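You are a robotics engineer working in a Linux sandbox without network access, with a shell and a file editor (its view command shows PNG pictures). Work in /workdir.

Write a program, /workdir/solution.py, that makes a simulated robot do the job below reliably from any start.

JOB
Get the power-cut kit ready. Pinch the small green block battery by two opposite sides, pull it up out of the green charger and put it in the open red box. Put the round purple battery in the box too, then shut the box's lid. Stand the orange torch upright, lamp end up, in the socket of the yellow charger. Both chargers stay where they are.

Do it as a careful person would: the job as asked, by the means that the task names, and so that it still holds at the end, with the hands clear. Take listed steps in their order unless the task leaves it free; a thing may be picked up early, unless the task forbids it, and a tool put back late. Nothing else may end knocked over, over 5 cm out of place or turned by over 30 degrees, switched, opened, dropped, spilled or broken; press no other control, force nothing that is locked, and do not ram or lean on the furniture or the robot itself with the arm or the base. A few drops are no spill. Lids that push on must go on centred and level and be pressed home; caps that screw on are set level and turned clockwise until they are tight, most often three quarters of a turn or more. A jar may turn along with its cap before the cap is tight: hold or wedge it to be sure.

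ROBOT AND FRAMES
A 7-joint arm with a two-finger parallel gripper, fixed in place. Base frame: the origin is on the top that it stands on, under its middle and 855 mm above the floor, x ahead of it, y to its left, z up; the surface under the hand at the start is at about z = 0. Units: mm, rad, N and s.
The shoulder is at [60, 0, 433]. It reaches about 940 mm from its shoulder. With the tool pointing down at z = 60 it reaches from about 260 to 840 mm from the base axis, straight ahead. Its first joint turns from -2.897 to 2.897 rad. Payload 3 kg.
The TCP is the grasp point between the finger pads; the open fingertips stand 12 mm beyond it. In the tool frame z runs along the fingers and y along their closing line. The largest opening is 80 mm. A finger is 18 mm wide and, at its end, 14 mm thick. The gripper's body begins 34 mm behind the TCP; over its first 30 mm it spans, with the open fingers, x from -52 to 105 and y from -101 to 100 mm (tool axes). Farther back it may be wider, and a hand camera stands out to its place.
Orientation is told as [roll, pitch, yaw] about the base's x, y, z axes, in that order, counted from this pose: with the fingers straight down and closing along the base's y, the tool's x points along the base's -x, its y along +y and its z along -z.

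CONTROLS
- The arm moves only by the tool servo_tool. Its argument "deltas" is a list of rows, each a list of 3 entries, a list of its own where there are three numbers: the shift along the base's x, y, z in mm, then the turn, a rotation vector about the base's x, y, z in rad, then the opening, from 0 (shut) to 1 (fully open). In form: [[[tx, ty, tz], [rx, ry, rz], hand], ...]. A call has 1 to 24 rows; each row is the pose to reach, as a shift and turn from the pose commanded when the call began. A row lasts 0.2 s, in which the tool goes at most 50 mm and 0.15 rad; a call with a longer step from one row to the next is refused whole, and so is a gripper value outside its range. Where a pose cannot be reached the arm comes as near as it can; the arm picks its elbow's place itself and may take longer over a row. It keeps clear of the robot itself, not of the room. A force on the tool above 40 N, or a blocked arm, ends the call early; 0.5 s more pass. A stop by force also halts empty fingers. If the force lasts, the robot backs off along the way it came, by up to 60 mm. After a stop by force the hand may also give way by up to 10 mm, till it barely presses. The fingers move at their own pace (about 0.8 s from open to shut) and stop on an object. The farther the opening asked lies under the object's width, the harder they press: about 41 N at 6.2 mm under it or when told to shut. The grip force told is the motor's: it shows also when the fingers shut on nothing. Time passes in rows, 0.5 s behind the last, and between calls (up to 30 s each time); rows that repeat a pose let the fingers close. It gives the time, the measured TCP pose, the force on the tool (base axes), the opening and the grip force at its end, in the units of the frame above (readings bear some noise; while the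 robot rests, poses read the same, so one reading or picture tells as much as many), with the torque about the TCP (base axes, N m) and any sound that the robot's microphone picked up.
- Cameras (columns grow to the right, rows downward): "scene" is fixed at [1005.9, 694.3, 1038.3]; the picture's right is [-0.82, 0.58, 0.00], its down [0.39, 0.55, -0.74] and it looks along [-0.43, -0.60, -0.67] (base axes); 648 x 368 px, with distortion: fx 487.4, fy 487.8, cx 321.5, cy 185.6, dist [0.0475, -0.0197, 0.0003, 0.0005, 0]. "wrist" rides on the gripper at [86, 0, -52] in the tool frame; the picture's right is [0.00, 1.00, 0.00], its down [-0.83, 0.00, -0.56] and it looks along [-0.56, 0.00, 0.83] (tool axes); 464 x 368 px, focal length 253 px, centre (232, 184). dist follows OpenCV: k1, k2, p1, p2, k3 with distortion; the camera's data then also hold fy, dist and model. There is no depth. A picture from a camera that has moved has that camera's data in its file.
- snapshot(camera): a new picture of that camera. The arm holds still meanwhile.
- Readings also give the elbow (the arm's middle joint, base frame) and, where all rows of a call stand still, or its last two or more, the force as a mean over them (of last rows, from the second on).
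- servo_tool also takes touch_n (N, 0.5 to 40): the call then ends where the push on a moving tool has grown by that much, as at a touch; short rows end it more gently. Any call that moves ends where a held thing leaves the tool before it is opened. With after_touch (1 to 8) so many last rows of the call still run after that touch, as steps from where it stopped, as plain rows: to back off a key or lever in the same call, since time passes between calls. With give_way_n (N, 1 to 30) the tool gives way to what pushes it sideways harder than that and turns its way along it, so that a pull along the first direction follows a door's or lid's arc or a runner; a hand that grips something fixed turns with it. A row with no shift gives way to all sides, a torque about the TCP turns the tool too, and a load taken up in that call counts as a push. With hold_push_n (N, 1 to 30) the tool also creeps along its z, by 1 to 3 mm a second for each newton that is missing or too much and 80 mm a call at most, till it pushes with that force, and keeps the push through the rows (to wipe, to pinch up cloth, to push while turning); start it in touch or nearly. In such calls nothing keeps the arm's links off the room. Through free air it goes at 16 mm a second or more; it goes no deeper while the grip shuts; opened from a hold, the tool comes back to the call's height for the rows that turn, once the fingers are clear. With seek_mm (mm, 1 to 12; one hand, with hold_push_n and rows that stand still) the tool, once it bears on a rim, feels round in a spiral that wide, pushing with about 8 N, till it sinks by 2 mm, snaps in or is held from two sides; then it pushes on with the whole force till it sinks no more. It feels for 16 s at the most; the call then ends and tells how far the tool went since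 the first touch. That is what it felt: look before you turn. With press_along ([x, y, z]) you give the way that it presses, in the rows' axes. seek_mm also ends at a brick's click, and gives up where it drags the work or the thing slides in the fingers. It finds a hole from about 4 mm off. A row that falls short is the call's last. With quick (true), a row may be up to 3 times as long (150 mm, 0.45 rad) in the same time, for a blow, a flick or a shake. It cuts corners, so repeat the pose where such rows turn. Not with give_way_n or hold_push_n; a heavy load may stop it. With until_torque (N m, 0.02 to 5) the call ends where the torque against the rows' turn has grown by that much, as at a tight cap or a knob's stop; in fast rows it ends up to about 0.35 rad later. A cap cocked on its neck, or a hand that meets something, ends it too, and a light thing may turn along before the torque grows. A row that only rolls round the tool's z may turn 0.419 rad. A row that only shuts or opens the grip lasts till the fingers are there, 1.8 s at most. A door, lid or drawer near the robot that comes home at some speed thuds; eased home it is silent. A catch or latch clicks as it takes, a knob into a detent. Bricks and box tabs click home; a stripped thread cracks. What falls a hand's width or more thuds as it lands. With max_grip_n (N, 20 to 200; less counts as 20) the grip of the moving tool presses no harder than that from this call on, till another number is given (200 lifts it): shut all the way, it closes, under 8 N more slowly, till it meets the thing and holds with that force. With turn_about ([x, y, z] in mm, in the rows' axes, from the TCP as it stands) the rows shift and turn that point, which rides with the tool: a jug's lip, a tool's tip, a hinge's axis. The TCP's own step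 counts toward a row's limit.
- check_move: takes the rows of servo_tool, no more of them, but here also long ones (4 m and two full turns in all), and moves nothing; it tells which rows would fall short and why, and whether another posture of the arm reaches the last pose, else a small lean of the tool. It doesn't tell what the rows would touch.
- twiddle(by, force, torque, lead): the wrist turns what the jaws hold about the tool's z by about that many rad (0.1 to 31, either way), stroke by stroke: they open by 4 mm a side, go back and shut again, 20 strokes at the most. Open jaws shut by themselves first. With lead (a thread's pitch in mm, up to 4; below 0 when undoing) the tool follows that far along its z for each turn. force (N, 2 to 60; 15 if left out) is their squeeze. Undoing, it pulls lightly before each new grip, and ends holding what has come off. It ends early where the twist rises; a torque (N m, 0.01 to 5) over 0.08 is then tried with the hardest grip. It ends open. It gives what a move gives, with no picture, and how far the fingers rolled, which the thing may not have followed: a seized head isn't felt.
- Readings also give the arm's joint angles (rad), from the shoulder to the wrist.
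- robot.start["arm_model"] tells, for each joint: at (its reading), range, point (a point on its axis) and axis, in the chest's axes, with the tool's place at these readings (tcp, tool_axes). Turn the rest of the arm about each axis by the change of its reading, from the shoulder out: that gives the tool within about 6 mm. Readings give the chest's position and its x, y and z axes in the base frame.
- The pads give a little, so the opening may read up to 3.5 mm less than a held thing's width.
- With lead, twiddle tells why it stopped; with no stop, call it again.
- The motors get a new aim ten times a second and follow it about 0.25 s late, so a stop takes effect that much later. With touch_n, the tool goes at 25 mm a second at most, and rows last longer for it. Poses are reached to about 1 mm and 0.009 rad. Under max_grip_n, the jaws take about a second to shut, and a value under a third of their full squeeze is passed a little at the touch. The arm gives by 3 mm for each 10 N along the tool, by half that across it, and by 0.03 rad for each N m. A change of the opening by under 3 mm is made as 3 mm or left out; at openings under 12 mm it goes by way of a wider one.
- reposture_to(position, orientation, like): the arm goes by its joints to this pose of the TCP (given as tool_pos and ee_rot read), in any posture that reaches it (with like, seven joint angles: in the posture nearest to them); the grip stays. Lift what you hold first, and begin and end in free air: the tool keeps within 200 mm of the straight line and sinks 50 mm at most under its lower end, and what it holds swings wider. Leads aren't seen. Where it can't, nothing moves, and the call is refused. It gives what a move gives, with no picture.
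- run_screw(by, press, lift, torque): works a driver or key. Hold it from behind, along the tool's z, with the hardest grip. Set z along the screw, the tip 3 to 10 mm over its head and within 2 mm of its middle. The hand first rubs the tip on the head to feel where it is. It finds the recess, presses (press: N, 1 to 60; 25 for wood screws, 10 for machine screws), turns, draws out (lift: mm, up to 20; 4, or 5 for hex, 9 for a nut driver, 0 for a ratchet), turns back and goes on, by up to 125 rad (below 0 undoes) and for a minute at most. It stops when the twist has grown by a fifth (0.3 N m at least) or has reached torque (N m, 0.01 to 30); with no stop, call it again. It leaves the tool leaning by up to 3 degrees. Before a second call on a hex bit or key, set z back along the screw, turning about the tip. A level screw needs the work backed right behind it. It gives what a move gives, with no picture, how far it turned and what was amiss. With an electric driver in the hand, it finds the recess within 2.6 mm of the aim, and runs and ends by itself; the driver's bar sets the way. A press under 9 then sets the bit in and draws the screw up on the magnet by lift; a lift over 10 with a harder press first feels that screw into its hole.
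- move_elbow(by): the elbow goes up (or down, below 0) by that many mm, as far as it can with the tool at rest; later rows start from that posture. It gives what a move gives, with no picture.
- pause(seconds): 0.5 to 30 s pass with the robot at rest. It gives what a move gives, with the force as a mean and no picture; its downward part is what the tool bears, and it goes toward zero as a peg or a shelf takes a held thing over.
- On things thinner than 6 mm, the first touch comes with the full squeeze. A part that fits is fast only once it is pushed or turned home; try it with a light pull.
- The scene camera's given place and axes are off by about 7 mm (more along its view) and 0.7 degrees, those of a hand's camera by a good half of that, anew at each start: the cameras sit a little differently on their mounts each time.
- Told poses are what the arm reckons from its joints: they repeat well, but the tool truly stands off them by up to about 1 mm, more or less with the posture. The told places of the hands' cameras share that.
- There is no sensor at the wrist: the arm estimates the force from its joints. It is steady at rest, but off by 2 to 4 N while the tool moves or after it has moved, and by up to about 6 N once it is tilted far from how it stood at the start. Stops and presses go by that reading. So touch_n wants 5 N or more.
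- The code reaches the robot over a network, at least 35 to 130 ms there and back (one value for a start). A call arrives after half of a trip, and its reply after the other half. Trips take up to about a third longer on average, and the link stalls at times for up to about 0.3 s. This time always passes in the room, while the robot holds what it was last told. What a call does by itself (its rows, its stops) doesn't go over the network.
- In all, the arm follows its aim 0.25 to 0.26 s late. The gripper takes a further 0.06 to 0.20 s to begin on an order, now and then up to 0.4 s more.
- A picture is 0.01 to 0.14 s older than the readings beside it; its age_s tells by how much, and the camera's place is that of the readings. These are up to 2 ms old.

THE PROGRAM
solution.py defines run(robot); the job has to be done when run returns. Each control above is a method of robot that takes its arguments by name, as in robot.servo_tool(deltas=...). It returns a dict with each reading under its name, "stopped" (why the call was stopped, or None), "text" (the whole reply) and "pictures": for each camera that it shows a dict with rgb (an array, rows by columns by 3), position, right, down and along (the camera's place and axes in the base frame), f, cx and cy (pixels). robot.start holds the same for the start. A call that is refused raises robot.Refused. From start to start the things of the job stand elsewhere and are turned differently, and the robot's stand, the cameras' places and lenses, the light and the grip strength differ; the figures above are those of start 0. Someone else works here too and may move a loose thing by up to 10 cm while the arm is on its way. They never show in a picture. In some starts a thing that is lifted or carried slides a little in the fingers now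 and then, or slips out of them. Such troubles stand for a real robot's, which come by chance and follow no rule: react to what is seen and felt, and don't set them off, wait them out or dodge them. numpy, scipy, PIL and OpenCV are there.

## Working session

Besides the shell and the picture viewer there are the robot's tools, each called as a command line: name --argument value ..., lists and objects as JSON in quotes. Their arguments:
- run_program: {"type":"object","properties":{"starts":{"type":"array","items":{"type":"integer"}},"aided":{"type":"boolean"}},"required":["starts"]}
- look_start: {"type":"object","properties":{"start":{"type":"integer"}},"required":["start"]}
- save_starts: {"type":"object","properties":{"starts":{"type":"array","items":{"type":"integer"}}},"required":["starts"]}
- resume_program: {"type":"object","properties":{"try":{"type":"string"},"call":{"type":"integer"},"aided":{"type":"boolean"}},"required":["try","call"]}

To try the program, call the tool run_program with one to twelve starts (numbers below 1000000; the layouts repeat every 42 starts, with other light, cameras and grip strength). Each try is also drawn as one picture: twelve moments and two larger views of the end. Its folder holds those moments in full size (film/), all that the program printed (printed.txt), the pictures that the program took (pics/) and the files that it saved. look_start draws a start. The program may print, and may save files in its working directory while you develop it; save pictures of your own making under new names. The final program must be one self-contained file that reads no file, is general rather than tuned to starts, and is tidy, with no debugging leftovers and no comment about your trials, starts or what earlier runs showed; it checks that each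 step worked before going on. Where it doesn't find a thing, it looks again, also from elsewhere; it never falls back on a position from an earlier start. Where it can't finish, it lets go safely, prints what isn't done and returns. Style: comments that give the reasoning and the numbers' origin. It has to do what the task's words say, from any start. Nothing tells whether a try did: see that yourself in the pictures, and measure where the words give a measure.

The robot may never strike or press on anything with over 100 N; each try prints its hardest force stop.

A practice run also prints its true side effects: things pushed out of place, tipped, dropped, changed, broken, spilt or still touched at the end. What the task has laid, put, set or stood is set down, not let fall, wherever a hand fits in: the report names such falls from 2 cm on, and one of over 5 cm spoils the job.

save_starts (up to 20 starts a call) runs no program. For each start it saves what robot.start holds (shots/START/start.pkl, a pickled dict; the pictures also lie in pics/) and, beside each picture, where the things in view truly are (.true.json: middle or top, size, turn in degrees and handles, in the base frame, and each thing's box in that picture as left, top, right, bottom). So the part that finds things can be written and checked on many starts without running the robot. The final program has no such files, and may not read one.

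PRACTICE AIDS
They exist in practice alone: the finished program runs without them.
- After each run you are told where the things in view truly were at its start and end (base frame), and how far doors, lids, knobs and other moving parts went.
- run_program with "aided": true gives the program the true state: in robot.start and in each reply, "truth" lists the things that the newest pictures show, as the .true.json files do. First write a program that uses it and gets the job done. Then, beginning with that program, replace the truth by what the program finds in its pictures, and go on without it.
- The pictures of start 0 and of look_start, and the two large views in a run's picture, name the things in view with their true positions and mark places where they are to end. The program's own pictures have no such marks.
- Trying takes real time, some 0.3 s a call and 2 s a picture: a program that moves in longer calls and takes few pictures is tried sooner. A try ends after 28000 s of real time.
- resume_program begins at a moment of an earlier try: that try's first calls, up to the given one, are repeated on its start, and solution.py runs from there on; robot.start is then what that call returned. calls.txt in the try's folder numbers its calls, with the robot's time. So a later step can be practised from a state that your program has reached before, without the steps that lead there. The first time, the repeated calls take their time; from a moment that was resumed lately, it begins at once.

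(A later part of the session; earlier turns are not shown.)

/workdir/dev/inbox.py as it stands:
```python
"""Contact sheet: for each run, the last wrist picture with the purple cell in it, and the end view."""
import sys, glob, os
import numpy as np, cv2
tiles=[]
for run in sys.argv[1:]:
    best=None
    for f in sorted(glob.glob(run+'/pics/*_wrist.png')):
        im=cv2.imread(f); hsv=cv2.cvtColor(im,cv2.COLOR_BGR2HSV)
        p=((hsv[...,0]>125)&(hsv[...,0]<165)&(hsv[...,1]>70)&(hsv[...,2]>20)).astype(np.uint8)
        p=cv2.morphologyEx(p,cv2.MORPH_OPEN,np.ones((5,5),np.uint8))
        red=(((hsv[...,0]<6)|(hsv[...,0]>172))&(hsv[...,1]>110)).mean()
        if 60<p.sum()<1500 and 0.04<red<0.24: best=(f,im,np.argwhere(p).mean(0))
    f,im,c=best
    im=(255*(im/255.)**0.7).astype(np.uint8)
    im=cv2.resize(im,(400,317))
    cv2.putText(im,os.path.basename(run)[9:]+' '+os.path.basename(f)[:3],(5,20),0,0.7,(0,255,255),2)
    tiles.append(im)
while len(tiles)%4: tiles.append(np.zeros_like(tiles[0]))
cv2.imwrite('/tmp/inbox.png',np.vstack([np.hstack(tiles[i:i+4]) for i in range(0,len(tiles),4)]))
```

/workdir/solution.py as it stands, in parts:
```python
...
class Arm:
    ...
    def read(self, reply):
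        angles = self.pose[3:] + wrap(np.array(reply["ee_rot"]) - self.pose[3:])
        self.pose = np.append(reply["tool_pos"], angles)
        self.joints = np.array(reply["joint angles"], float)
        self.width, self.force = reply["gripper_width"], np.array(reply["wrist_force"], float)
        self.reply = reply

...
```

run_program --starts '[1023,1024,1025,1026,1027,1028,1029,1030,1031,1032]'

```text
start 1023: the program ran to its end; ended at 202 s after 125 calls; force stops 0; side effects: none; picture: runs/029_start1023/film.png
truly, at the start (base frame, mm): charged spare battery middle [600.0, -220.0, 38.0], turned 180.0 degrees; lunch box middle [465.0, -41.0, 22.0], turned 151.0 degrees; torch battery middle [735.0, -180.0, 16.0], turned 15.0 degrees; second lunch box lid middle [411.0, -139.0, 110.0], turned to 105.0 degrees (shut 0.0, open 105.0); orange torch middle [897.0, 100.0, 86.0], turned -121.0 degrees; torch charger cradle top [840.0, -220.0, 13.0], turned 180.0 degrees; spares cabinet bulbs drawer middle [569.0, -293.0, 375.0], slid to 0.0 (shut 0.0, open 120.0); spares cabinet plugs drawer middle [569.0, -293.0, 443.0], slid to 0.0 (shut 0.0, open 120.0); spares cabinet found keys drawer middle [343.0, -293.0, 443.0], slid to 0.0 (shut 0.0, open 120.0); battery charger middle [600.0, -203.0, 17.0], turned 180.0 degrees; spares cabinet odd bits drawer middle [230.0, -293.0, 375.0], slid to 0.0 (shut 0.0, open 120.0); spares cabinet to mend drawer middle [230.0, -293.0, 443.0], slid to 0.0 (shut 0.0, open 120.0)
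truly, at the end (base frame, mm): lunch box middle [465.0, -41.0, 22.0], turned 151.0 degrees; second lunch box lid middle [467.0, -38.0, 67.0], turned to -0.0 degrees (shut 0.0, open 105.0); orange torch middle [841.0, -222.0, 99.0], turned -152.0 degrees; torch charger cradle top [840.0, -220.0, 13.0], turned 180.0 degrees; spares cabinet tape drawer middle [456.0, -293.0, 375.0], slid to 0.0 (shut 0.0, open 120.0); spares cabinet bulbs drawer middle [569.0, -293.0, 375.0], slid to 0.0 (shut 0.0, open 120.0); spares cabinet hooks drawer middle [456.0, -293.0, 443.0], slid to 0.0 (shut 0.0, open 120.0); spares cabinet plugs drawer middle [569.0, -293.0, 443.0], slid to 0.0 (shut 0.0, open 120.0); battery charger middle [600.0, -203.0, 17.0], turned 180.0 degrees; spares cabinet found keys drawer middle [343.0, -293.0, 443.0], slid to 0.0 (shut 0.0, open 120.0); battery charger cord middle [548.0, -332.0, 22.0]; spares cabinet hose parts drawer middle [230.0, -293.0, 511.0], slid to 0.0 (shut 0.0, open 120.0)
truly, parts that move: second lunch box lid turns from 0 (shut) to 105 (open) degrees: 105 at the start, -0 to 105 on the way, -0 at the end; spares cabinet bulbs drawer slides from 0 (shut) to 120 (open) mm: 0 at the start, 0 to 0 on the way, 0 at the end; spares cabinet plugs drawer slides from 0 (shut) to 120 (open) mm: 0 at the start, 0 to 0 on the way, 0 at the end; spares cabinet found keys drawer slides from 0 (shut) to 120 (open) mm: 0 at the start, 0 to 0 on the way, 0 at the end; spares cabinet odd bits drawer slides from 0 (shut) to 120 (open) mm: 0 at the start, 0 to 0 on the way, 0 at the end; spares cabinet to mend drawer slides from 0 (shut) to 120 (open) mm: 0 at the start, 0 to 0 on the way, 0 at the end; spares cabinet tape drawer slides from 0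 (shut) to 120 (open) mm: 0 at the start, 0 to 0 on the way, 0 at the end; spares cabinet hooks drawer slides from 0 (shut) to 120 (open) mm: 0 at the start, 0 to 0 on the way, 0 at the end
Done.

start 1024: the program ran to its end; ended at 205 s after 131 calls; force stops 1, the hardest at 40 N; side effects: none; picture: runs/029_start1024/film.png
truly, at the start (base frame, mm): charged spare battery middle [600.0, -220.0, 38.0], turned -180.0 degrees; lunch box middle [473.0, -51.0, 22.0], turned -176.0 degrees; torch battery middle [710.0, -107.0, 16.0], turned -140.0 degrees; second lunch box lid middle [480.0, -163.0, 110.0], turned to 105.0 degrees (shut 0.0, open 105.0); orange torch middle [781.0, 84.0, 86.0], turned -107.0 degrees; torch charger cradle top [840.0, -220.0, 13.0], turned -180.0 degrees; spares cabinet tape drawer middle [457.0, -293.0, 375.0], slid to 0.0 (shut 0.0, open 120.0); battery charger middle [600.0, -203.0, 17.0], turned -180.0 degrees; torch charger plug middle [760.0, -388.0, 125.0], turned -180.0 degrees; torch charger middle [840.0, -203.0, 17.0], turned -180.0 degrees; battery charger plug middle [520.0, -388.0, 125.0], turned -180.0 degrees; spares cabinet washers drawer middle [344.0, -293.0, 375.0], slid to 0.0 (shut 0.0, open 120.0); spares cabinet found keys drawer middle [344.0, -293.0, 443.0], slid to 0.0 (shut 0.0, open 120.0); torch charger cord middle [787.0, -335.0, 22.0]; battery charger cord middle [548.0, -332.0, 22.0]
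truly, at the end (base frame, mm): lunch box middle [473.0, -50.0, 22.0], turned -176.0 degrees; second lunch box lid middle [473.0, -47.0, 67.0], turned to -0.0 degrees (shut 0.0, open 105.0); orange torch middle [841.0, -220.0, 99.0], turned -77.0 degrees; torch charger cradle top [840.0, -220.0, 13.0], turned -180.0 degrees; spares cabinet bulbs drawer middle [570.0, -293.0, 375.0], slid to 0.0 (shut 0.0, open 120.0); spares cabinet tape drawer middle [457.0, -293.0, 375.0], slid to 0.0 (shut 0.0, open 120.0); spares cabinet plugs drawer middle [570.0, -293.0, 443.0], slid to 0.0 (shut 0.0, open 120.0); spares cabinet hooks drawer middle [457.0, -293.0, 443.0], slid to 0.0 (shut 0.0, open 120.0); spares cabinet washers drawer middle [344.0, -293.0, 375.0], slid to 0.0 (shut 0.0, open 120.0); battery charger middle [600.0, -203.0, 17.0], turned -180.0 degrees; spares cabinet found keys drawer middle [344.0, -293.0, 443.0], slid to 0.0 (shut 0.0, open 120.0); spares cabinet odd bits drawer middle [231.0, -293.0, 375.0], slid to 0.0 (shut 0.0, open 120.0); battery charger cord middle [548.0, -332.0, 22.0]; torch charger plug middle [760.0, -388.0, 125.0], turned -180.0 degrees
truly, parts that move: second lunch box lid turns from 0 (shut) to 105 (open) degrees: 105 at the start, -0 to 105 on the way, -0 at the end; spares cabinet tape drawer slides from 0 (shut) to 120 (open) mm: 0 at the start, 0 to 0 on the way, 0 at the end; spares cabinet washers drawer slides from 0 (shut) to 120 (open) mm: 0 at the start, 0 to 0 on the way, 0 at the end; spares cabinet found keys drawer slides from 0 (shut) to 120 (open) mm: 0 at the start, 0 to 0 on the way, 0 at the end; spares cabinet plugs drawer slides from 0 (shut) to 120 (open) mm: 0 at the start, 0 to 0 on the way, 0 at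 the end; spares cabinet bulbs drawer slides from 0 (shut) to 120 (open) mm: 0 at the start, 0 to 0 on the way, 0 at the end; spares cabinet hooks drawer slides from 0 (shut) to 120 (open) mm: 0 at the start, 0 to 0 on the way, 0 at the end; spares cabinet odd bits drawer slides from 0 (shut) to 120 (open) mm: 0 at the start, 0 to 0 on the way, 0 at the end
Done.

start 1025: the program ran to its end; ended at 213 s after 123 calls; force stops 0; side effects: none; picture: runs/029_start1025/film.png
truly, at the start (base frame, mm): charged spare battery middle [550.0, -220.0, 38.0], turned 180.0 degrees; lunch box middle [404.0, 10.0, 22.0], turned -14.0 degrees; torch battery middle [644.0, -128.0, 16.0], turned -142.0 degrees; second lunch box lid middle [430.0, 119.0, 110.0], turned to 105.0 degrees (shut 0.0, open 105.0); orange torch middle [825.0, 9.0, 86.0], turned 145.0 degrees; torch charger cradle top [790.0, -220.0, 13.0], turned 180.0 degrees; spares cabinet bulbs drawer middle [519.0, -293.0, 375.0], slid to 0.0 (shut 0.0, open 120.0); spares cabinet tape drawer middle [406.0, -293.0, 375.0], slid to 0.0 (shut 0.0, open 120.0); spares cabinet plugs drawer middle [519.0, -293.0, 443.0], slid to 0.0 (shut 0.0, open 120.0); spares cabinet hooks drawer middle [406.0, -293.0, 443.0], slid to 0.0 (shut 0.0, open 120.0); spares cabinet washers drawer middle [293.0, -293.0, 375.0], slid to 0.0 (shut 0.0, open 120.0); spares cabinet found keys drawer middle [293.0, -293.0, 443.0], slid to 0.0 (shut 0.0, open 120.0); battery charger middle [550.0, -203.0, 17.0], turned 180.0 degrees; battery charger plug middle [470.0, -388.0, 125.0], turned 180.0 degrees; spares cabinet odd bits drawer middle [180.0, -293.0, 375.0], slid to 0.0 (shut 0.0, open 120.0); spares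 cabinet to mend drawer middle [180.0, -293.0, 443.0], slid to 0.0 (shut 0.0, open 120.0)
truly, at the end (base frame, mm): lunch box middle [404.0, 10.0, 22.0], turned -13.0 degrees; second lunch box lid middle [403.0, 8.0, 67.0], turned to -0.0 degrees (shut 0.0, open 105.0); orange torch middle [790.0, -220.0, 99.0], turned 175.0 degrees; torch charger cradle top [790.0, -220.0, 13.0], turned 180.0 degrees; spares cabinet tape drawer middle [406.0, -293.0, 375.0], slid to 0.0 (shut 0.0, open 120.0); spares cabinet hooks drawer middle [406.0, -293.0, 443.0], slid to 0.0 (shut 0.0, open 120.0); spares cabinet washers drawer middle [293.0, -293.0, 375.0], slid to 0.0 (shut 0.0, open 120.0); battery charger middle [549.0, -203.0, 17.0], turned 179.0 degrees; spares cabinet found keys drawer middle [293.0, -293.0, 443.0], slid to 0.0 (shut 0.0, open 120.0); spares cabinet odd bits drawer middle [180.0, -293.0, 375.0], slid to 0.0 (shut 0.0, open 120.0); spares cabinet to mend drawer middle [180.0, -293.0, 443.0], slid to 0.0 (shut 0.0, open 120.0); battery charger cord middle [497.0, -332.0, 22.0]
truly, parts that move: second lunch box lid turns from 0 (shut) to 105 (open) degrees: 105 at the start, -0 to 105 on the way, -0 at the end; spares cabinet bulbs drawer slides from 0 (shut) to 120 (open) mm: 0 at the start, 0 to 0 on the way, 0 at the end; spares cabinet tape drawer slides from 0 (shut) to 120 (open) mm: 0 at the start, 0 to 0 on the way, 0 at the end; spares cabinet plugs drawer slides from 0 (shut) to 120 (open) mm: 0 at the start, 0 to 0 on the way, 0 at the end; spares cabinet hooks drawer slides from 0 (shut) to 120 (open) mm: 0 at the start, 0 to 0 on the way, 0 at the end; spares cabinet washers drawer slides from 0 (shut) to 120 (open) mm: 0 at the start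, 0 to 0 on the way, 0 at the end; spares cabinet found keys drawer slides from 0 (shut) to 120 (open) mm: 0 at the start, 0 to 0 on the way, 0 at the end; spares cabinet odd bits drawer slides from 0 (shut) to 120 (open) mm: 0 at the start, 0 to 0 on the way, 0 at the end
Done.

start 1026: the program ran to its end; ended at 219 s after 124 calls; force stops 1, the hardest at 40 N; side effects: none; picture: runs/029_start1026/film.png
truly, at the start (base frame, mm): charged spare battery middle [550.0, -220.0, 38.0], turned 180.0 degrees; lunch box middle [405.0, 66.0, 22.0], turned -151.0 degrees; torch battery middle [613.0, -14.0, 16.0], turned -158.0 degrees; second lunch box lid middle [459.0, -32.0, 110.0], turned to 105.0 degrees (shut 0.0, open 105.0); orange torch middle [807.0, 22.0, 86.0], turned 123.0 degrees; torch charger cradle top [790.0, -220.0, 13.0], turned 180.0 degrees; spares cabinet bulbs drawer middle [519.0, -293.0, 375.0], slid to 0.0 (shut 0.0, open 120.0); spares cabinet plugs drawer middle [519.0, -293.0, 443.0], slid to 0.0 (shut 0.0, open 120.0); battery charger middle [550.0, -203.0, 17.0], turned 180.0 degrees; spares cabinet odd bits drawer middle [180.0, -293.0, 375.0], slid to 0.0 (shut 0.0, open 120.0); battery charger plug middle [470.0, -388.0, 125.0], turned 180.0 degrees
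truly, at the end (base frame, mm): lunch box middle [406.0, 63.0, 22.0], turned -151.0 degrees; second lunch box lid middle [404.0, 66.0, 67.0], turned to -0.0 degrees (shut 0.0, open 105.0); orange torch middle [791.0, -219.0, 99.0], turned 109.0 degrees; torch charger cradle top [790.0, -220.0, 13.0], turned 180.0 degrees; spares cabinet hooks drawer middle [406.0, -293.0, 443.0], slid to 0.0 (shut 0.0, open 120.0); battery charger middle [550.0, -201.0, 17.0], turned -180.0 degrees; spares cabinet plugs drawer middle [519.0, -293.0, 443.0], slid to 0.0 (shut 0.0, open 120.0); spares cabinet washers drawer middle [293.0, -293.0, 375.0], slid to 0.0 (shut 0.0, open 120.0); spares cabinet found keys drawer middle [293.0, -293.0, 443.0], slid to 0.0 (shut 0.0, open 120.0)
truly, parts that move: second lunch box lid turns from 0 (shut) to 105 (open) degrees: 105 at the start, -0 to 105 on the way, -0 at the end; spares cabinet bulbs drawer slides from 0 (shut) to 120 (open) mm: 0 at the start, 0 to 0 on the way, 0 at the end; spares cabinet plugs drawer slides from 0 (shut) to 120 (open) mm: 0 at the start, 0 to 0 on the way, 0 at the end; spares cabinet odd bits drawer slides from 0 (shut) to 120 (open) mm: 0 at the start, 0 to 0 on the way, 0 at the end; spares cabinet tape drawer slides from 0 (shut) to 120 (open) mm: 0 at the start, 0 to 0 on the way, 0 at the end; spares cabinet hooks drawer slides from 0 (shut) to 120 (open) mm: 0 at the start, 0 to 0 on the way, 0 at the end; spares cabinet washers drawer slides from 0 (shut) to 120 (open) mm: 0 at the start, 0 to 0 on the way, 0 at the end; spares cabinet found keys drawer slides from 0 (shut) to 120 (open) mm: 0 at the start, 0 to 0 on the way, 0 at the end
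Done.

start 1027: the program ran to its end; ended at 190 s after 116 calls; force stops 0; side effects: none; picture: runs/029_start1027/film.png
truly, at the start (base frame, mm): charged spare battery middle [550.0, -220.0, 38.0], turned -180.0 degrees; lunch box middle [432.0, 66.0, 22.0], turned 30.0 degrees; torch battery middle [697.0, -58.0, 16.0], turned 8.0 degrees; second lunch box lid middle [375.0, 162.0, 110.0], turned to 105.0 degrees (shut 0.0, open 105.0); orange torch middle [812.0, -61.0, 86.0], turned 137.0 degrees; torch charger cradle top [790.0, -220.0, 13.0], turned -180.0 degrees; spares cabinet bulbs drawer middle [520.0, -293.0, 375.0], slid to 0.0 (shut 0.0, open 120.0); spares cabinet plugs drawer middle [520.0, -293.0, 443.0], slid to 0.0 (shut 0.0, open 120.0); torch charger middle [790.0, -203.0, 17.0], turned -180.0 degrees; spares cabinet tape drawer middle [407.0, -293.0, 375.0], slid to 0.0 (shut 0.0, open 120.0); battery charger middle [550.0, -203.0, 17.0], turned -180.0 degrees; spares cabinet hooks drawer middle [407.0, -293.0, 443.0], slid to 0.0 (shut 0.0, open 120.0); torch charger plug middle [710.0, -388.0, 125.0], turned -180.0 degrees; torch charger cord middle [737.0, -335.0, 22.0]
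truly, at the end (base frame, mm): lunch box middle [432.0, 66.0, 22.0], turned 30.0 degrees; second lunch box lid middle [433.0, 64.0, 67.0], turned to -0.0 degrees (shut 0.0, open 105.0); orange torch middle [791.0, -218.0, 99.0], turned 166.0 degrees; torch charger cradle top [790.0, -220.0, 13.0], turned -180.0 degrees; spares cabinet bulbs drawer middle [520.0, -293.0, 375.0], slid to 0.0 (shut 0.0, open 120.0); spares cabinet tape drawer middle [407.0, -293.0, 375.0], slid to 0.0 (shut 0.0, open 120.0); spares cabinet hooks drawer middle [407.0, -293.0, 443.0], slid to 0.0 (shut 0.0, open 120.0); battery charger middle [550.0, -203.0, 17.0], turned -180.0 degrees; spares cabinet washers drawer middle [294.0, -293.0, 375.0], slid to 0.0 (shut 0.0, open 120.0); spares cabinet found keys drawer middle [294.0, -293.0, 443.0], slid to 0.0 (shut 0.0, open 120.0)
truly, parts that move: second lunch box lid turns from 0 (shut) to 105 (open) degrees: 105 at the start, -0 to 105 on the way, -0 at the end; spares cabinet bulbs drawer slides from 0 (shut) to 120 (open) mm: 0 at the start, 0 to 0 on the way, 0 at the end; spares cabinet plugs drawer slides from 0 (shut) to 120 (open) mm: 0 at the start, 0 to 0 on the way, 0 at the end; spares cabinet tape drawer slides from 0 (shut) to 120 (open) mm: 0 at the start, 0 to 0 on the way, 0 at the end; spares cabinet hooks drawer slides from 0 (shut) to 120 (open) mm: 0 at the start, 0 to 0 on the way, 0 at the end; spares cabinet washers drawer slides from 0 (shut) to 120 (open) mm: 0 at the start, 0 to 0 on the way, 0 at the end; spares cabinet found keys drawer slides from 0 (shut) to 120 (open) mm: 0 at the start, 0 to 0 on the way, 0 at the end; spares cabinet odd bits drawer slides from 0 (shut) to 120 (open) mm: 0 at the start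, 0 to 0 on the way, 0 at the end
the round battery in the box: the cell lies elsewhere than planned
Done.

start 1028: the program ran to its end; ended at 222 s after 138 calls; force stops 1, the hardest at 40 N; side effects: none; picture: runs/029_start1028/film.png
truly, at the start (base frame, mm): charged spare battery middle [550.0, -170.0, 38.0], turned 180.0 degrees; lunch box middle [438.0, 98.0, 22.0], turned 162.0 degrees; torch battery middle [587.0, -42.0, 16.0], turned 63.0 degrees; second lunch box lid middle [403.0, -8.0, 110.0], turned to 105.0 degrees (shut 0.0, open 105.0); orange torch middle [834.0, -6.0, 86.0], turned -162.0 degrees; torch charger cradle top [790.0, -170.0, 13.0], turned 180.0 degrees; spares cabinet bulbs drawer middle [519.0, -243.0, 375.0], slid to 0.0 (shut 0.0, open 120.0); spares cabinet tape drawer middle [406.0, -243.0, 375.0], slid to 0.0 (shut 0.0, open 120.0); spares cabinet plugs drawer middle [519.0, -243.0, 443.0], slid to 0.0 (shut 0.0, open 120.0); spares cabinet hooks drawer middle [406.0, -243.0, 443.0], slid to 0.0 (shut 0.0, open 120.0); spares cabinet washers drawer middle [293.0, -243.0, 375.0], slid to 0.0 (shut 0.0, open 120.0); spares cabinet found keys drawer middle [293.0, -243.0, 443.0], slid to 0.0 (shut 0.0, open 120.0); spares cabinet odd bits drawer middle [180.0, -243.0, 375.0], slid to 0.0 (shut 0.0, open 120.0); spares cabinet to mend drawer middle [180.0, -243.0, 443.0], slid to 0.0 (shut 0.0, open 120.0); battery charger plug middle [470.0, -338.0, 125.0], turned 180.0 degrees; battery charger middle [550.0, -153.0, 17.0], turned 180.0 degrees
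truly, at the end (base frame, mm): lunch box middle [439.0, 97.0, 22.0], turned 162.0 degrees; second lunch box lid middle [440.0, 100.0, 67.0], turned to -0.0 degrees (shut 0.0, open 105.0); orange torch middle [790.0, -169.0, 99.0], turned 123.0 degrees; torch charger cradle top [790.0, -170.0, 13.0], turned 180.0 degrees; spares cabinet tape drawer middle [406.0, -243.0, 375.0], slid to 0.0 (shut 0.0, open 120.0); spares cabinet hooks drawer middle [406.0, -243.0, 443.0], slid to 0.0 (shut 0.0, open 120.0); battery charger middle [550.0, -153.0, 17.0], turned -180.0 degrees; spares cabinet washers drawer middle [293.0, -243.0, 375.0], slid to 0.0 (shut 0.0, open 120.0); spares cabinet found keys drawer middle [293.0, -243.0, 443.0], slid to 0.0 (shut 0.0, open 120.0); spares cabinet odd bits drawer middle [180.0, -243.0, 375.0], slid to 0.0 (shut 0.0, open 120.0)
truly, parts that move: second lunch box lid turns from 0 (shut) to 105 (open) degrees: 105 at the start, -0 to 105 on the way, -0 at the end; spares cabinet bulbs drawer slides from 0 (shut) to 120 (open) mm: 0 at the start, 0 to 0 on the way, 0 at the end; spares cabinet tape drawer slides from 0 (shut) to 120 (open) mm: 0 at the start, 0 to 0 on the way, 0 at the end; spares cabinet plugs drawer slides from 0 (shut) to 120 (open) mm: 0 at the start, 0 to 0 on the way, 0 at the end; spares cabinet hooks drawer slides from 0 (shut) to 120 (open) mm: 0 at the start, 0 to 0 on the way, 0 at the end; spares cabinet washers drawer slides from 0 (shut) to 120 (open) mm: 0 at the start, 0 to 0 on the way, 0 at the end; spares cabinet found keys drawer slides from 0 (shut) to 120 (open) mm: 0 at the start, 0 to 0 on the way, 0 at the end; spares cabinet odd bits drawer slides from 0 (shut) to 120 (open) mm: 0 at the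 start, 0 to 0 on the way, 0 at the end
the block battery in the box: the block has slipped out of the fingers
Done.

start 1029: the program ran to its end; ended at 194 s after 118 calls; force stops 0; side effects: none; picture: runs/029_start1029/film.png
truly, at the start (base frame, mm): charged spare battery middle [550.0, -220.0, 38.0], turned -180.0 degrees; lunch box middle [459.0, -7.0, 22.0], turned 81.0 degrees; torch battery middle [772.0, -39.0, 16.0], turned 145.0 degrees; second lunch box lid middle [348.0, 10.0, 110.0], turned to 105.0 degrees (shut 0.0, open 105.0); orange torch middle [736.0, 70.0, 86.0], turned -96.0 degrees; torch charger cradle top [790.0, -220.0, 13.0], turned -180.0 degrees; spares cabinet bulbs drawer middle [520.0, -293.0, 375.0], slid to 0.0 (shut 0.0, open 120.0); spares cabinet plugs drawer middle [520.0, -293.0, 443.0], slid to 0.0 (shut 0.0, open 120.0); spares cabinet glides drawer middle [520.0, -293.0, 511.0], slid to 0.0 (shut 0.0, open 120.0); torch charger middle [790.0, -203.0, 17.0], turned -180.0 degrees; spares cabinet tape drawer middle [407.0, -293.0, 375.0], slid to 0.0 (shut 0.0, open 120.0); spares cabinet pen cells drawer middle [520.0, -293.0, 579.0], slid to 0.0 (shut 0.0, open 120.0); spares cabinet hooks drawer middle [407.0, -293.0, 443.0], slid to 0.0 (shut 0.0, open 120.0); battery charger middle [550.0, -203.0, 17.0], turned -180.0 degrees; torch charger plug middle [710.0, -388.0, 125.0], turned -180.0 degrees; spares cabinet knobs drawer middle [407.0, -293.0, 511.0], slid to -0.0 (shut 0.0, open 120.0)
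truly, at the end (base frame, mm): lunch box middle [459.0, -7.0, 22.0], turned 81.0 degrees; second lunch box lid middle [462.0, -7.0, 67.0], turned to -0.0 degrees (shut 0.0, open 105.0); orange torch middle [790.0, -218.0, 99.0], turned -171.0 degrees; torch charger cradle top [790.0, -220.0, 13.0], turned 180.0 degrees; spares cabinet tape drawer middle [407.0, -293.0, 375.0], slid to 0.0 (shut 0.0, open 120.0); spares cabinet plugs drawer middle [520.0, -293.0, 443.0], slid to 0.0 (shut 0.0, open 120.0); battery charger middle [550.0, -203.0, 17.0], turned -180.0 degrees; spares cabinet hooks drawer middle [407.0, -293.0, 443.0], slid to 0.0 (shut 0.0, open 120.0); spares cabinet washers drawer middle [294.0, -293.0, 375.0], slid to 0.0 (shut 0.0, open 120.0); spares cabinet glides drawer middle [520.0, -293.0, 511.0], slid to 0.0 (shut 0.0, open 120.0); spares cabinet found keys drawer middle [294.0, -293.0, 443.0], slid to 0.0 (shut 0.0, open 120.0); spares cabinet pen cells drawer middle [520.0, -293.0, 579.0], slid to 0.0 (shut 0.0, open 120.0); battery charger plug middle [470.0, -388.0, 125.0], turned -180.0 degrees; spares cabinet valve caps drawer middle [294.0, -293.0, 511.0], slid to 0.0 (shut 0.0, open 120.0); spares cabinet torch cells drawer middle [407.0, -293.0, 579.0], slid to 0.0 (shut 0.0, open 120.0); battery charger cord middle [498.0, -332.0, 22.0]
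truly, parts that move: second lunch box lid turns from 0 (shut) to 105 (open) degrees: 105 at the start, -0 to 105 on the way, -0 at the end; spares cabinet bulbs drawer slides from 0 (shut) to 120 (open) mm: 0 at the start, 0 to 0 on the way, 0 at the end; spares cabinet plugs drawer slides from 0 (shut) to 120 (open) mm: 0 at the start, 0 to 0 on the way, 0 at the end; spares cabinet glides drawer slides from 0 (shut) to 120 (open) mm: 0 at the start, 0 to 0 on the way, 0 at the end; spares cabinet tape drawer slides from 0 (shut) to 120 (open) mm: 0 at the start, 0 to 0 on the way, 0 at the end; spares cabinet pen cells drawer slides from 0 (shut) to 120 (open) mm: 0 at the start, 0 to 0 on the way, 0 at the end; spares cabinet hooks drawer slides from 0 (shut) to 120 (open) mm: 0 at the start, 0 to 0 on the way, 0 at the end; spares cabinet knobs drawer slides from 0 (shut) to 120 (open) mm: -0 at the start, -0 to -0 on the way, -0 at the end
Done.

start 1030: the program ran to its end; ended at 289 s after 164 calls; force stops 0; side effects: none; picture: runs/029_start1030/film.png
truly, at the start (base frame, mm): charged spare battery middle [550.0, -220.0, 38.0], turned 180.0 degrees; lunch box middle [438.0, -28.0, 22.0], turned -174.0 degrees; torch battery middle [634.0, -115.0, 16.0], turned -73.0 degrees; second lunch box lid middle [449.0, -139.0, 110.0], turned to 105.0 degrees (shut 0.0, open 105.0); orange torch middle [805.0, -41.0, 86.0], turned 106.0 degrees; torch charger cradle top [790.0, -220.0, 13.0], turned 180.0 degrees; spares cabinet bulbs drawer middle [519.0, -293.0, 375.0], slid to 0.0 (shut 0.0, open 120.0); spares cabinet tape drawer middle [406.0, -293.0, 375.0], slid to 0.0 (shut 0.0, open 120.0); spares cabinet plugs drawer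 middle [519.0, -293.0, 443.0], slid to 0.0 (shut 0.0, open 120.0); spares cabinet glides drawer middle [519.0, -293.0, 511.0], slid to 0.0 (shut 0.0, open 120.0); spares cabinet washers drawer middle [293.0, -293.0, 375.0], slid to 0.0 (shut 0.0, open 120.0); battery charger middle [550.0, -203.0, 17.0], turned 180.0 degrees; battery charger plug middle [470.0, -388.0, 125.0], turned 180.0 degrees; spares cabinet odd bits drawer middle [180.0, -293.0, 375.0], slid to 0.0 (shut 0.0, open 120.0); spares cabinet to mend drawer middle [180.0, -293.0, 443.0], slid to 0.0 (shut 0.0, open 120.0); battery charger cord middle [498.0, -332.0, 22.0]
truly, at the end (base frame, mm): lunch box middle [438.0, -28.0, 22.0], turned -174.0 degrees; second lunch box lid middle [438.0, -26.0, 67.0], turned to -0.0 degrees (shut 0.0, open 105.0); orange torch middle [790.0, -219.0, 99.0], turned 77.0 degrees; torch charger cradle top [790.0, -220.0, 13.0], turned 180.0 degrees; spares cabinet tape drawer middle [406.0, -293.0, 375.0], slid to 0.0 (shut 0.0, open 120.0); spares cabinet hooks drawer middle [406.0, -293.0, 443.0], slid to 0.0 (shut 0.0, open 120.0); spares cabinet washers drawer middle [293.0, -293.0, 375.0], slid to 0.0 (shut 0.0, open 120.0); battery charger middle [550.0, -203.0, 17.0], turned 180.0 degrees; spares cabinet found keys drawer middle [293.0, -293.0, 443.0], slid to 0.0 (shut 0.0, open 120.0); battery charger cord middle [498.0, -332.0, 22.0]; spares cabinet odd bits drawer middle [180.0, -293.0, 375.0], slid to 0.0 (shut 0.0, open 120.0); spares cabinet to mend drawer middle [180.0, -293.0, 443.0], slid to 0.0 (shut 0.0, open 120.0); torch charger plug middle [710.0, -388.0, 125.0], turned 180.0 degrees; torch charger middle [790.0, -203.0, 17.0], turned 180.0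 degrees
truly, parts that move: second lunch box lid turns from 0 (shut) to 105 (open) degrees: 105 at the start, -0 to 105 on the way, -0 at the end; spares cabinet bulbs drawer slides from 0 (shut) to 120 (open) mm: 0 at the start, 0 to 0 on the way, 0 at the end; spares cabinet tape drawer slides from 0 (shut) to 120 (open) mm: 0 at the start, 0 to 0 on the way, 0 at the end; spares cabinet plugs drawer slides from 0 (shut) to 120 (open) mm: 0 at the start, 0 to 0 on the way, 0 at the end; spares cabinet glides drawer slides from 0 (shut) to 120 (open) mm: 0 at the start, 0 to 0 on the way, 0 at the end; spares cabinet washers drawer slides from 0 (shut) to 120 (open) mm: 0 at the start, 0 to 0 on the way, 0 at the end; spares cabinet odd bits drawer slides from 0 (shut) to 120 (open) mm: 0 at the start, 0 to 0 on the way, 0 at the end; spares cabinet to mend drawer slides from 0 (shut) to 120 (open) mm: 0 at the start, 0 to 0 on the way, 0 at the end
the round battery in the box: the cell has slipped out of the fingers
Done.

start 1031: the program ran to its end; ended at 208 s after 118 calls; force stops 0; side effects: none; picture: runs/029_start1031/film.png
truly, at the start (base frame, mm): charged spare battery middle [550.0, -220.0, 38.0], turned 180.0 degrees; lunch box middle [417.0, 28.0, 22.0], turned -49.0 degrees; torch battery middle [665.0, -42.0, 16.0], turned 136.0 degrees; second lunch box lid middle [501.0, 102.0, 110.0], turned to 105.0 degrees (shut 0.0, open 105.0); orange torch middle [795.0, 94.0, 86.0], turned -179.0 degrees; torch charger cradle top [790.0, -220.0, 13.0], turned 180.0 degrees; spares cabinet bulbs drawer middle [519.0, -293.0, 375.0], slid to 0.0 (shut 0.0, open 120.0); spares cabinet plugs drawer middle [519.0, -293.0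, 443.0], slid to 0.0 (shut 0.0, open 120.0); spares cabinet washers drawer middle [293.0, -293.0, 375.0], slid to 0.0 (shut 0.0, open 120.0)
truly, at the end (base frame, mm): lunch box middle [417.0, 28.0, 22.0], turned -49.0 degrees; second lunch box lid middle [415.0, 26.0, 67.0], turned to -0.0 degrees (shut 0.0, open 105.0); orange torch middle [791.0, -219.0, 99.0], turned 152.0 degrees; torch charger cradle top [790.0, -220.0, 13.0], turned 180.0 degrees; spares cabinet tape drawer middle [406.0, -293.0, 375.0], slid to 0.0 (shut 0.0, open 120.0); spares cabinet bulbs drawer middle [519.0, -293.0, 375.0], slid to 0.0 (shut 0.0, open 120.0); spares cabinet hooks drawer middle [406.0, -293.0, 443.0], slid to 0.0 (shut 0.0, open 120.0); spares cabinet washers drawer middle [293.0, -293.0, 375.0], slid to 0.0 (shut 0.0, open 120.0); battery charger middle [550.0, -203.0, 17.0], turned 180.0 degrees; spares cabinet found keys drawer middle [293.0, -293.0, 443.0], slid to 0.0 (shut 0.0, open 120.0); spares cabinet odd bits drawer middle [180.0, -293.0, 375.0], slid to 0.0 (shut 0.0, open 120.0); battery charger plug middle [470.0, -388.0, 125.0], turned 180.0 degrees; battery charger cord middle [498.0, -332.0, 22.0]; spares cabinet to mend drawer middle [180.0, -293.0, 443.0], slid to 0.0 (shut 0.0, open 120.0)
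truly, parts that move: second lunch box lid turns from 0 (shut) to 105 (open) degrees: 105 at the start, -0 to 105 on the way, -0 at the end; spares cabinet bulbs drawer slides from 0 (shut) to 120 (open) mm: 0 at the start, 0 to 0 on the way, 0 at the end; spares cabinet plugs drawer slides from 0 (shut) to 120 (open) mm: 0 at the start, 0 to 0 on the way, 0 at the end; spares cabinet washers drawer slides from 0 (shut) to 120 (open) mm: 0 at the start, 0 to 0 on the way, 0 at the end; spares cabinet found keys drawer slides from 0 (shut) to 120 (open) mm: 0 at the start, 0 to 0 on the way, 0 at the end; spares cabinet tape drawer slides from 0 (shut) to 120 (open) mm: 0 at the start, 0 to 0 on the way, 0 at the end; spares cabinet hooks drawer slides from 0 (shut) to 120 (open) mm: 0 at the start, 0 to 0 on the way, 0 at the end; spares cabinet odd bits drawer slides from 0 (shut) to 120 (open) mm: 0 at the start, 0 to 0 on the way, 0 at the end
Done.

start 1032: the program ran to its end; ended at 195 s after 121 calls; force stops 1, the hardest at 40 N; side effects: none; picture: runs/029_start1032/film.png
truly, at the start (base frame, mm): charged spare battery middle [600.0, -170.0, 38.0], turned 180.0 degrees; lunch box middle [502.0, 125.0, 22.0], turned 164.0 degrees; torch battery middle [689.0, -31.0, 16.0], turned 91.0 degrees; second lunch box lid middle [471.0, 17.0, 110.0], turned to 105.0 degrees (shut 0.0, open 105.0); orange torch middle [913.0, -14.0, 86.0], turned 102.0 degrees; torch charger cradle top [840.0, -170.0, 13.0], turned 180.0 degrees
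truly, at the end (base frame, mm): lunch box middle [503.0, 125.0, 22.0], turned 164.0 degrees; second lunch box lid middle [503.0, 127.0, 67.0], turned to -0.0 degrees (shut 0.0, open 105.0); orange torch middle [840.0, -170.0, 99.0], turned 72.0 degrees; torch charger cradle top [840.0, -170.0, 13.0], turned 180.0 degrees; battery charger middle [600.0, -153.0, 17.0], turned -180.0 degrees; spares cabinet plugs drawer middle [569.0, -243.0, 443.0], slid to 0.0 (shut 0.0, open 120.0); spares cabinet hooks drawer middle [456.0, -243.0, 443.0], slid to 0.0 (shut 0.0, open 120.0); spares cabinet washers drawer middle [343.0, -243.0, 375.0], slid to 0.0 (shut 0.0, open 120.0); spares cabinet glides drawer middle [569.0, -243.0, 511.0], slid to 0.0 (shut 0.0, open 120.0); spares cabinet knobs drawer middle [456.0, -243.0, 511.0], slid to -0.0 (shut 0.0, open 120.0); spares cabinet found keys drawer middle [343.0, -243.0, 443.0], slid to 0.0 (shut 0.0, open 120.0)
truly, parts that move: second lunch box lid turns from 0 (shut) to 105 (open) degrees: 105 at the start, -0 to 105 on the way, -0 at the end; spares cabinet tape drawer slides from 0 (shut) to 120 (open) mm: 0 at the start, 0 to 0 on the way, 0 at the end; spares cabinet hooks drawer slides from 0 (shut) to 120 (open) mm: 0 at the start, 0 to 0 on the way, 0 at the end; spares cabinet washers drawer slides from 0 (shut) to 120 (open) mm: 0 at the start, 0 to 0 on the way, 0 at the end; spares cabinet bulbs drawer slides from 0 (shut) to 120 (open) mm: 0 at the start, 0 to 0 on the way, 0 at the end; spares cabinet found keys drawer slides from 0 (shut) to 120 (open) mm: 0 at the start, 0 to 0 on the way, 0 at the end; spares cabinet knobs drawer slides from 0 (shut) to 120 (open) mm: -0 at the start, -0 to -0 on the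 way, -0 at the end; spares cabinet plugs drawer slides from 0 (shut) to 120 (open) mm: 0 at the start, 0 to 0 on the way, 0 at the end
Done.
```

```bash
cd /workdir; md5sum solution.py
python - <<'EOF'
s=open('/workdir/dev/inbox.py').read()
s=s.replace("if p.sum()>150: best=","red=(((hsv[...,0]<6)|(hsv[...,0]>172))&(hsv[...,1]>110)).mean()\n        if 60<p.sum()<1500 and 0.04<red<0.24: best=")
open('/workdir/dev/inbox.py','w').write(s)
EOF
python dev/inbox.py runs/029_start10*
```

```text
873a365d5e32ca70f42b7a702209a636  solution.py
```

View /tmp/inbox.png

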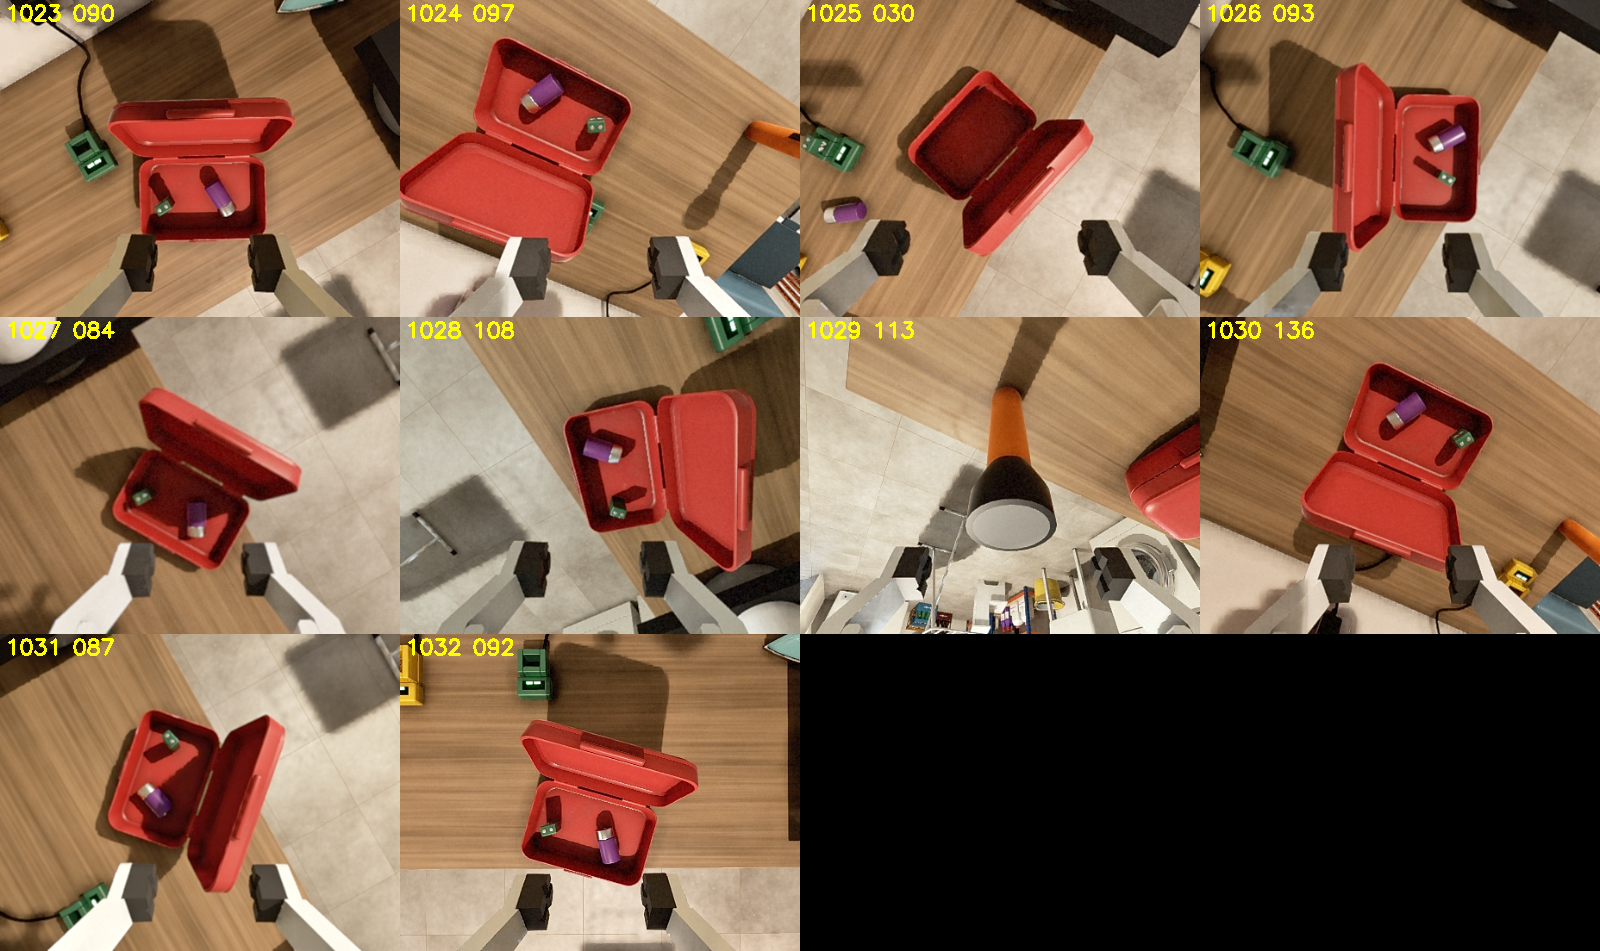

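```bash
cd /workdir; python - <<'EOF'
import cv2, glob, numpy as np
rows=[]
for r in ('1025','1029'):
    fs=[f for f in sorted(glob.glob(f'/workdir/runs/029_start{r}/pics/*_wrist.png')) if 76<=int(f.split('/')[-1][:3])<=104][:5]
    t=[]
    for f in fs:
        im=cv2.imread(f); im=(255*(im/255.)**0.7).astype(np.uint8); im=cv2.resize(im,(320,254)); cv2.putText(im,r+' '+f.split('/')[-1][:3],(5,20),0,0.6,(0,255,255),2); t.append(im)
    while len(t)<5: t.append(t[0]*0)
    rows.append(np.hstack(t))
cv2.imwrite('/tmp/a.png',np.vstack(rows))
EOF
```

```text
(no output)
```

View /tmp/a.png

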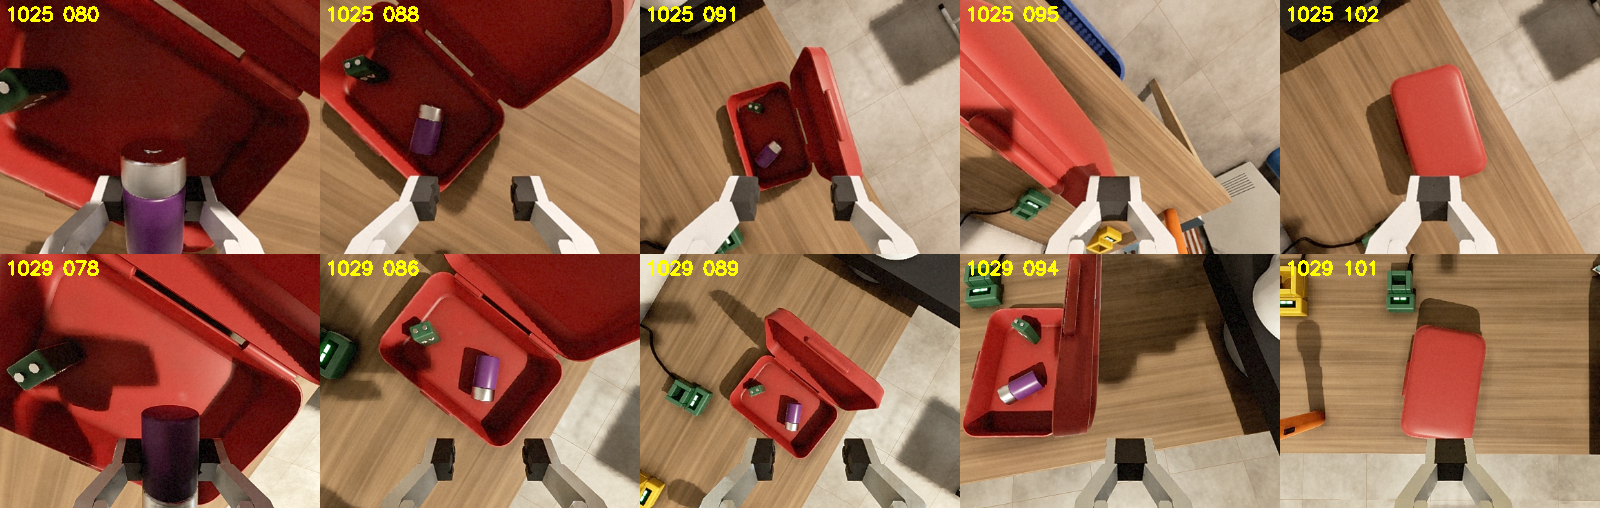

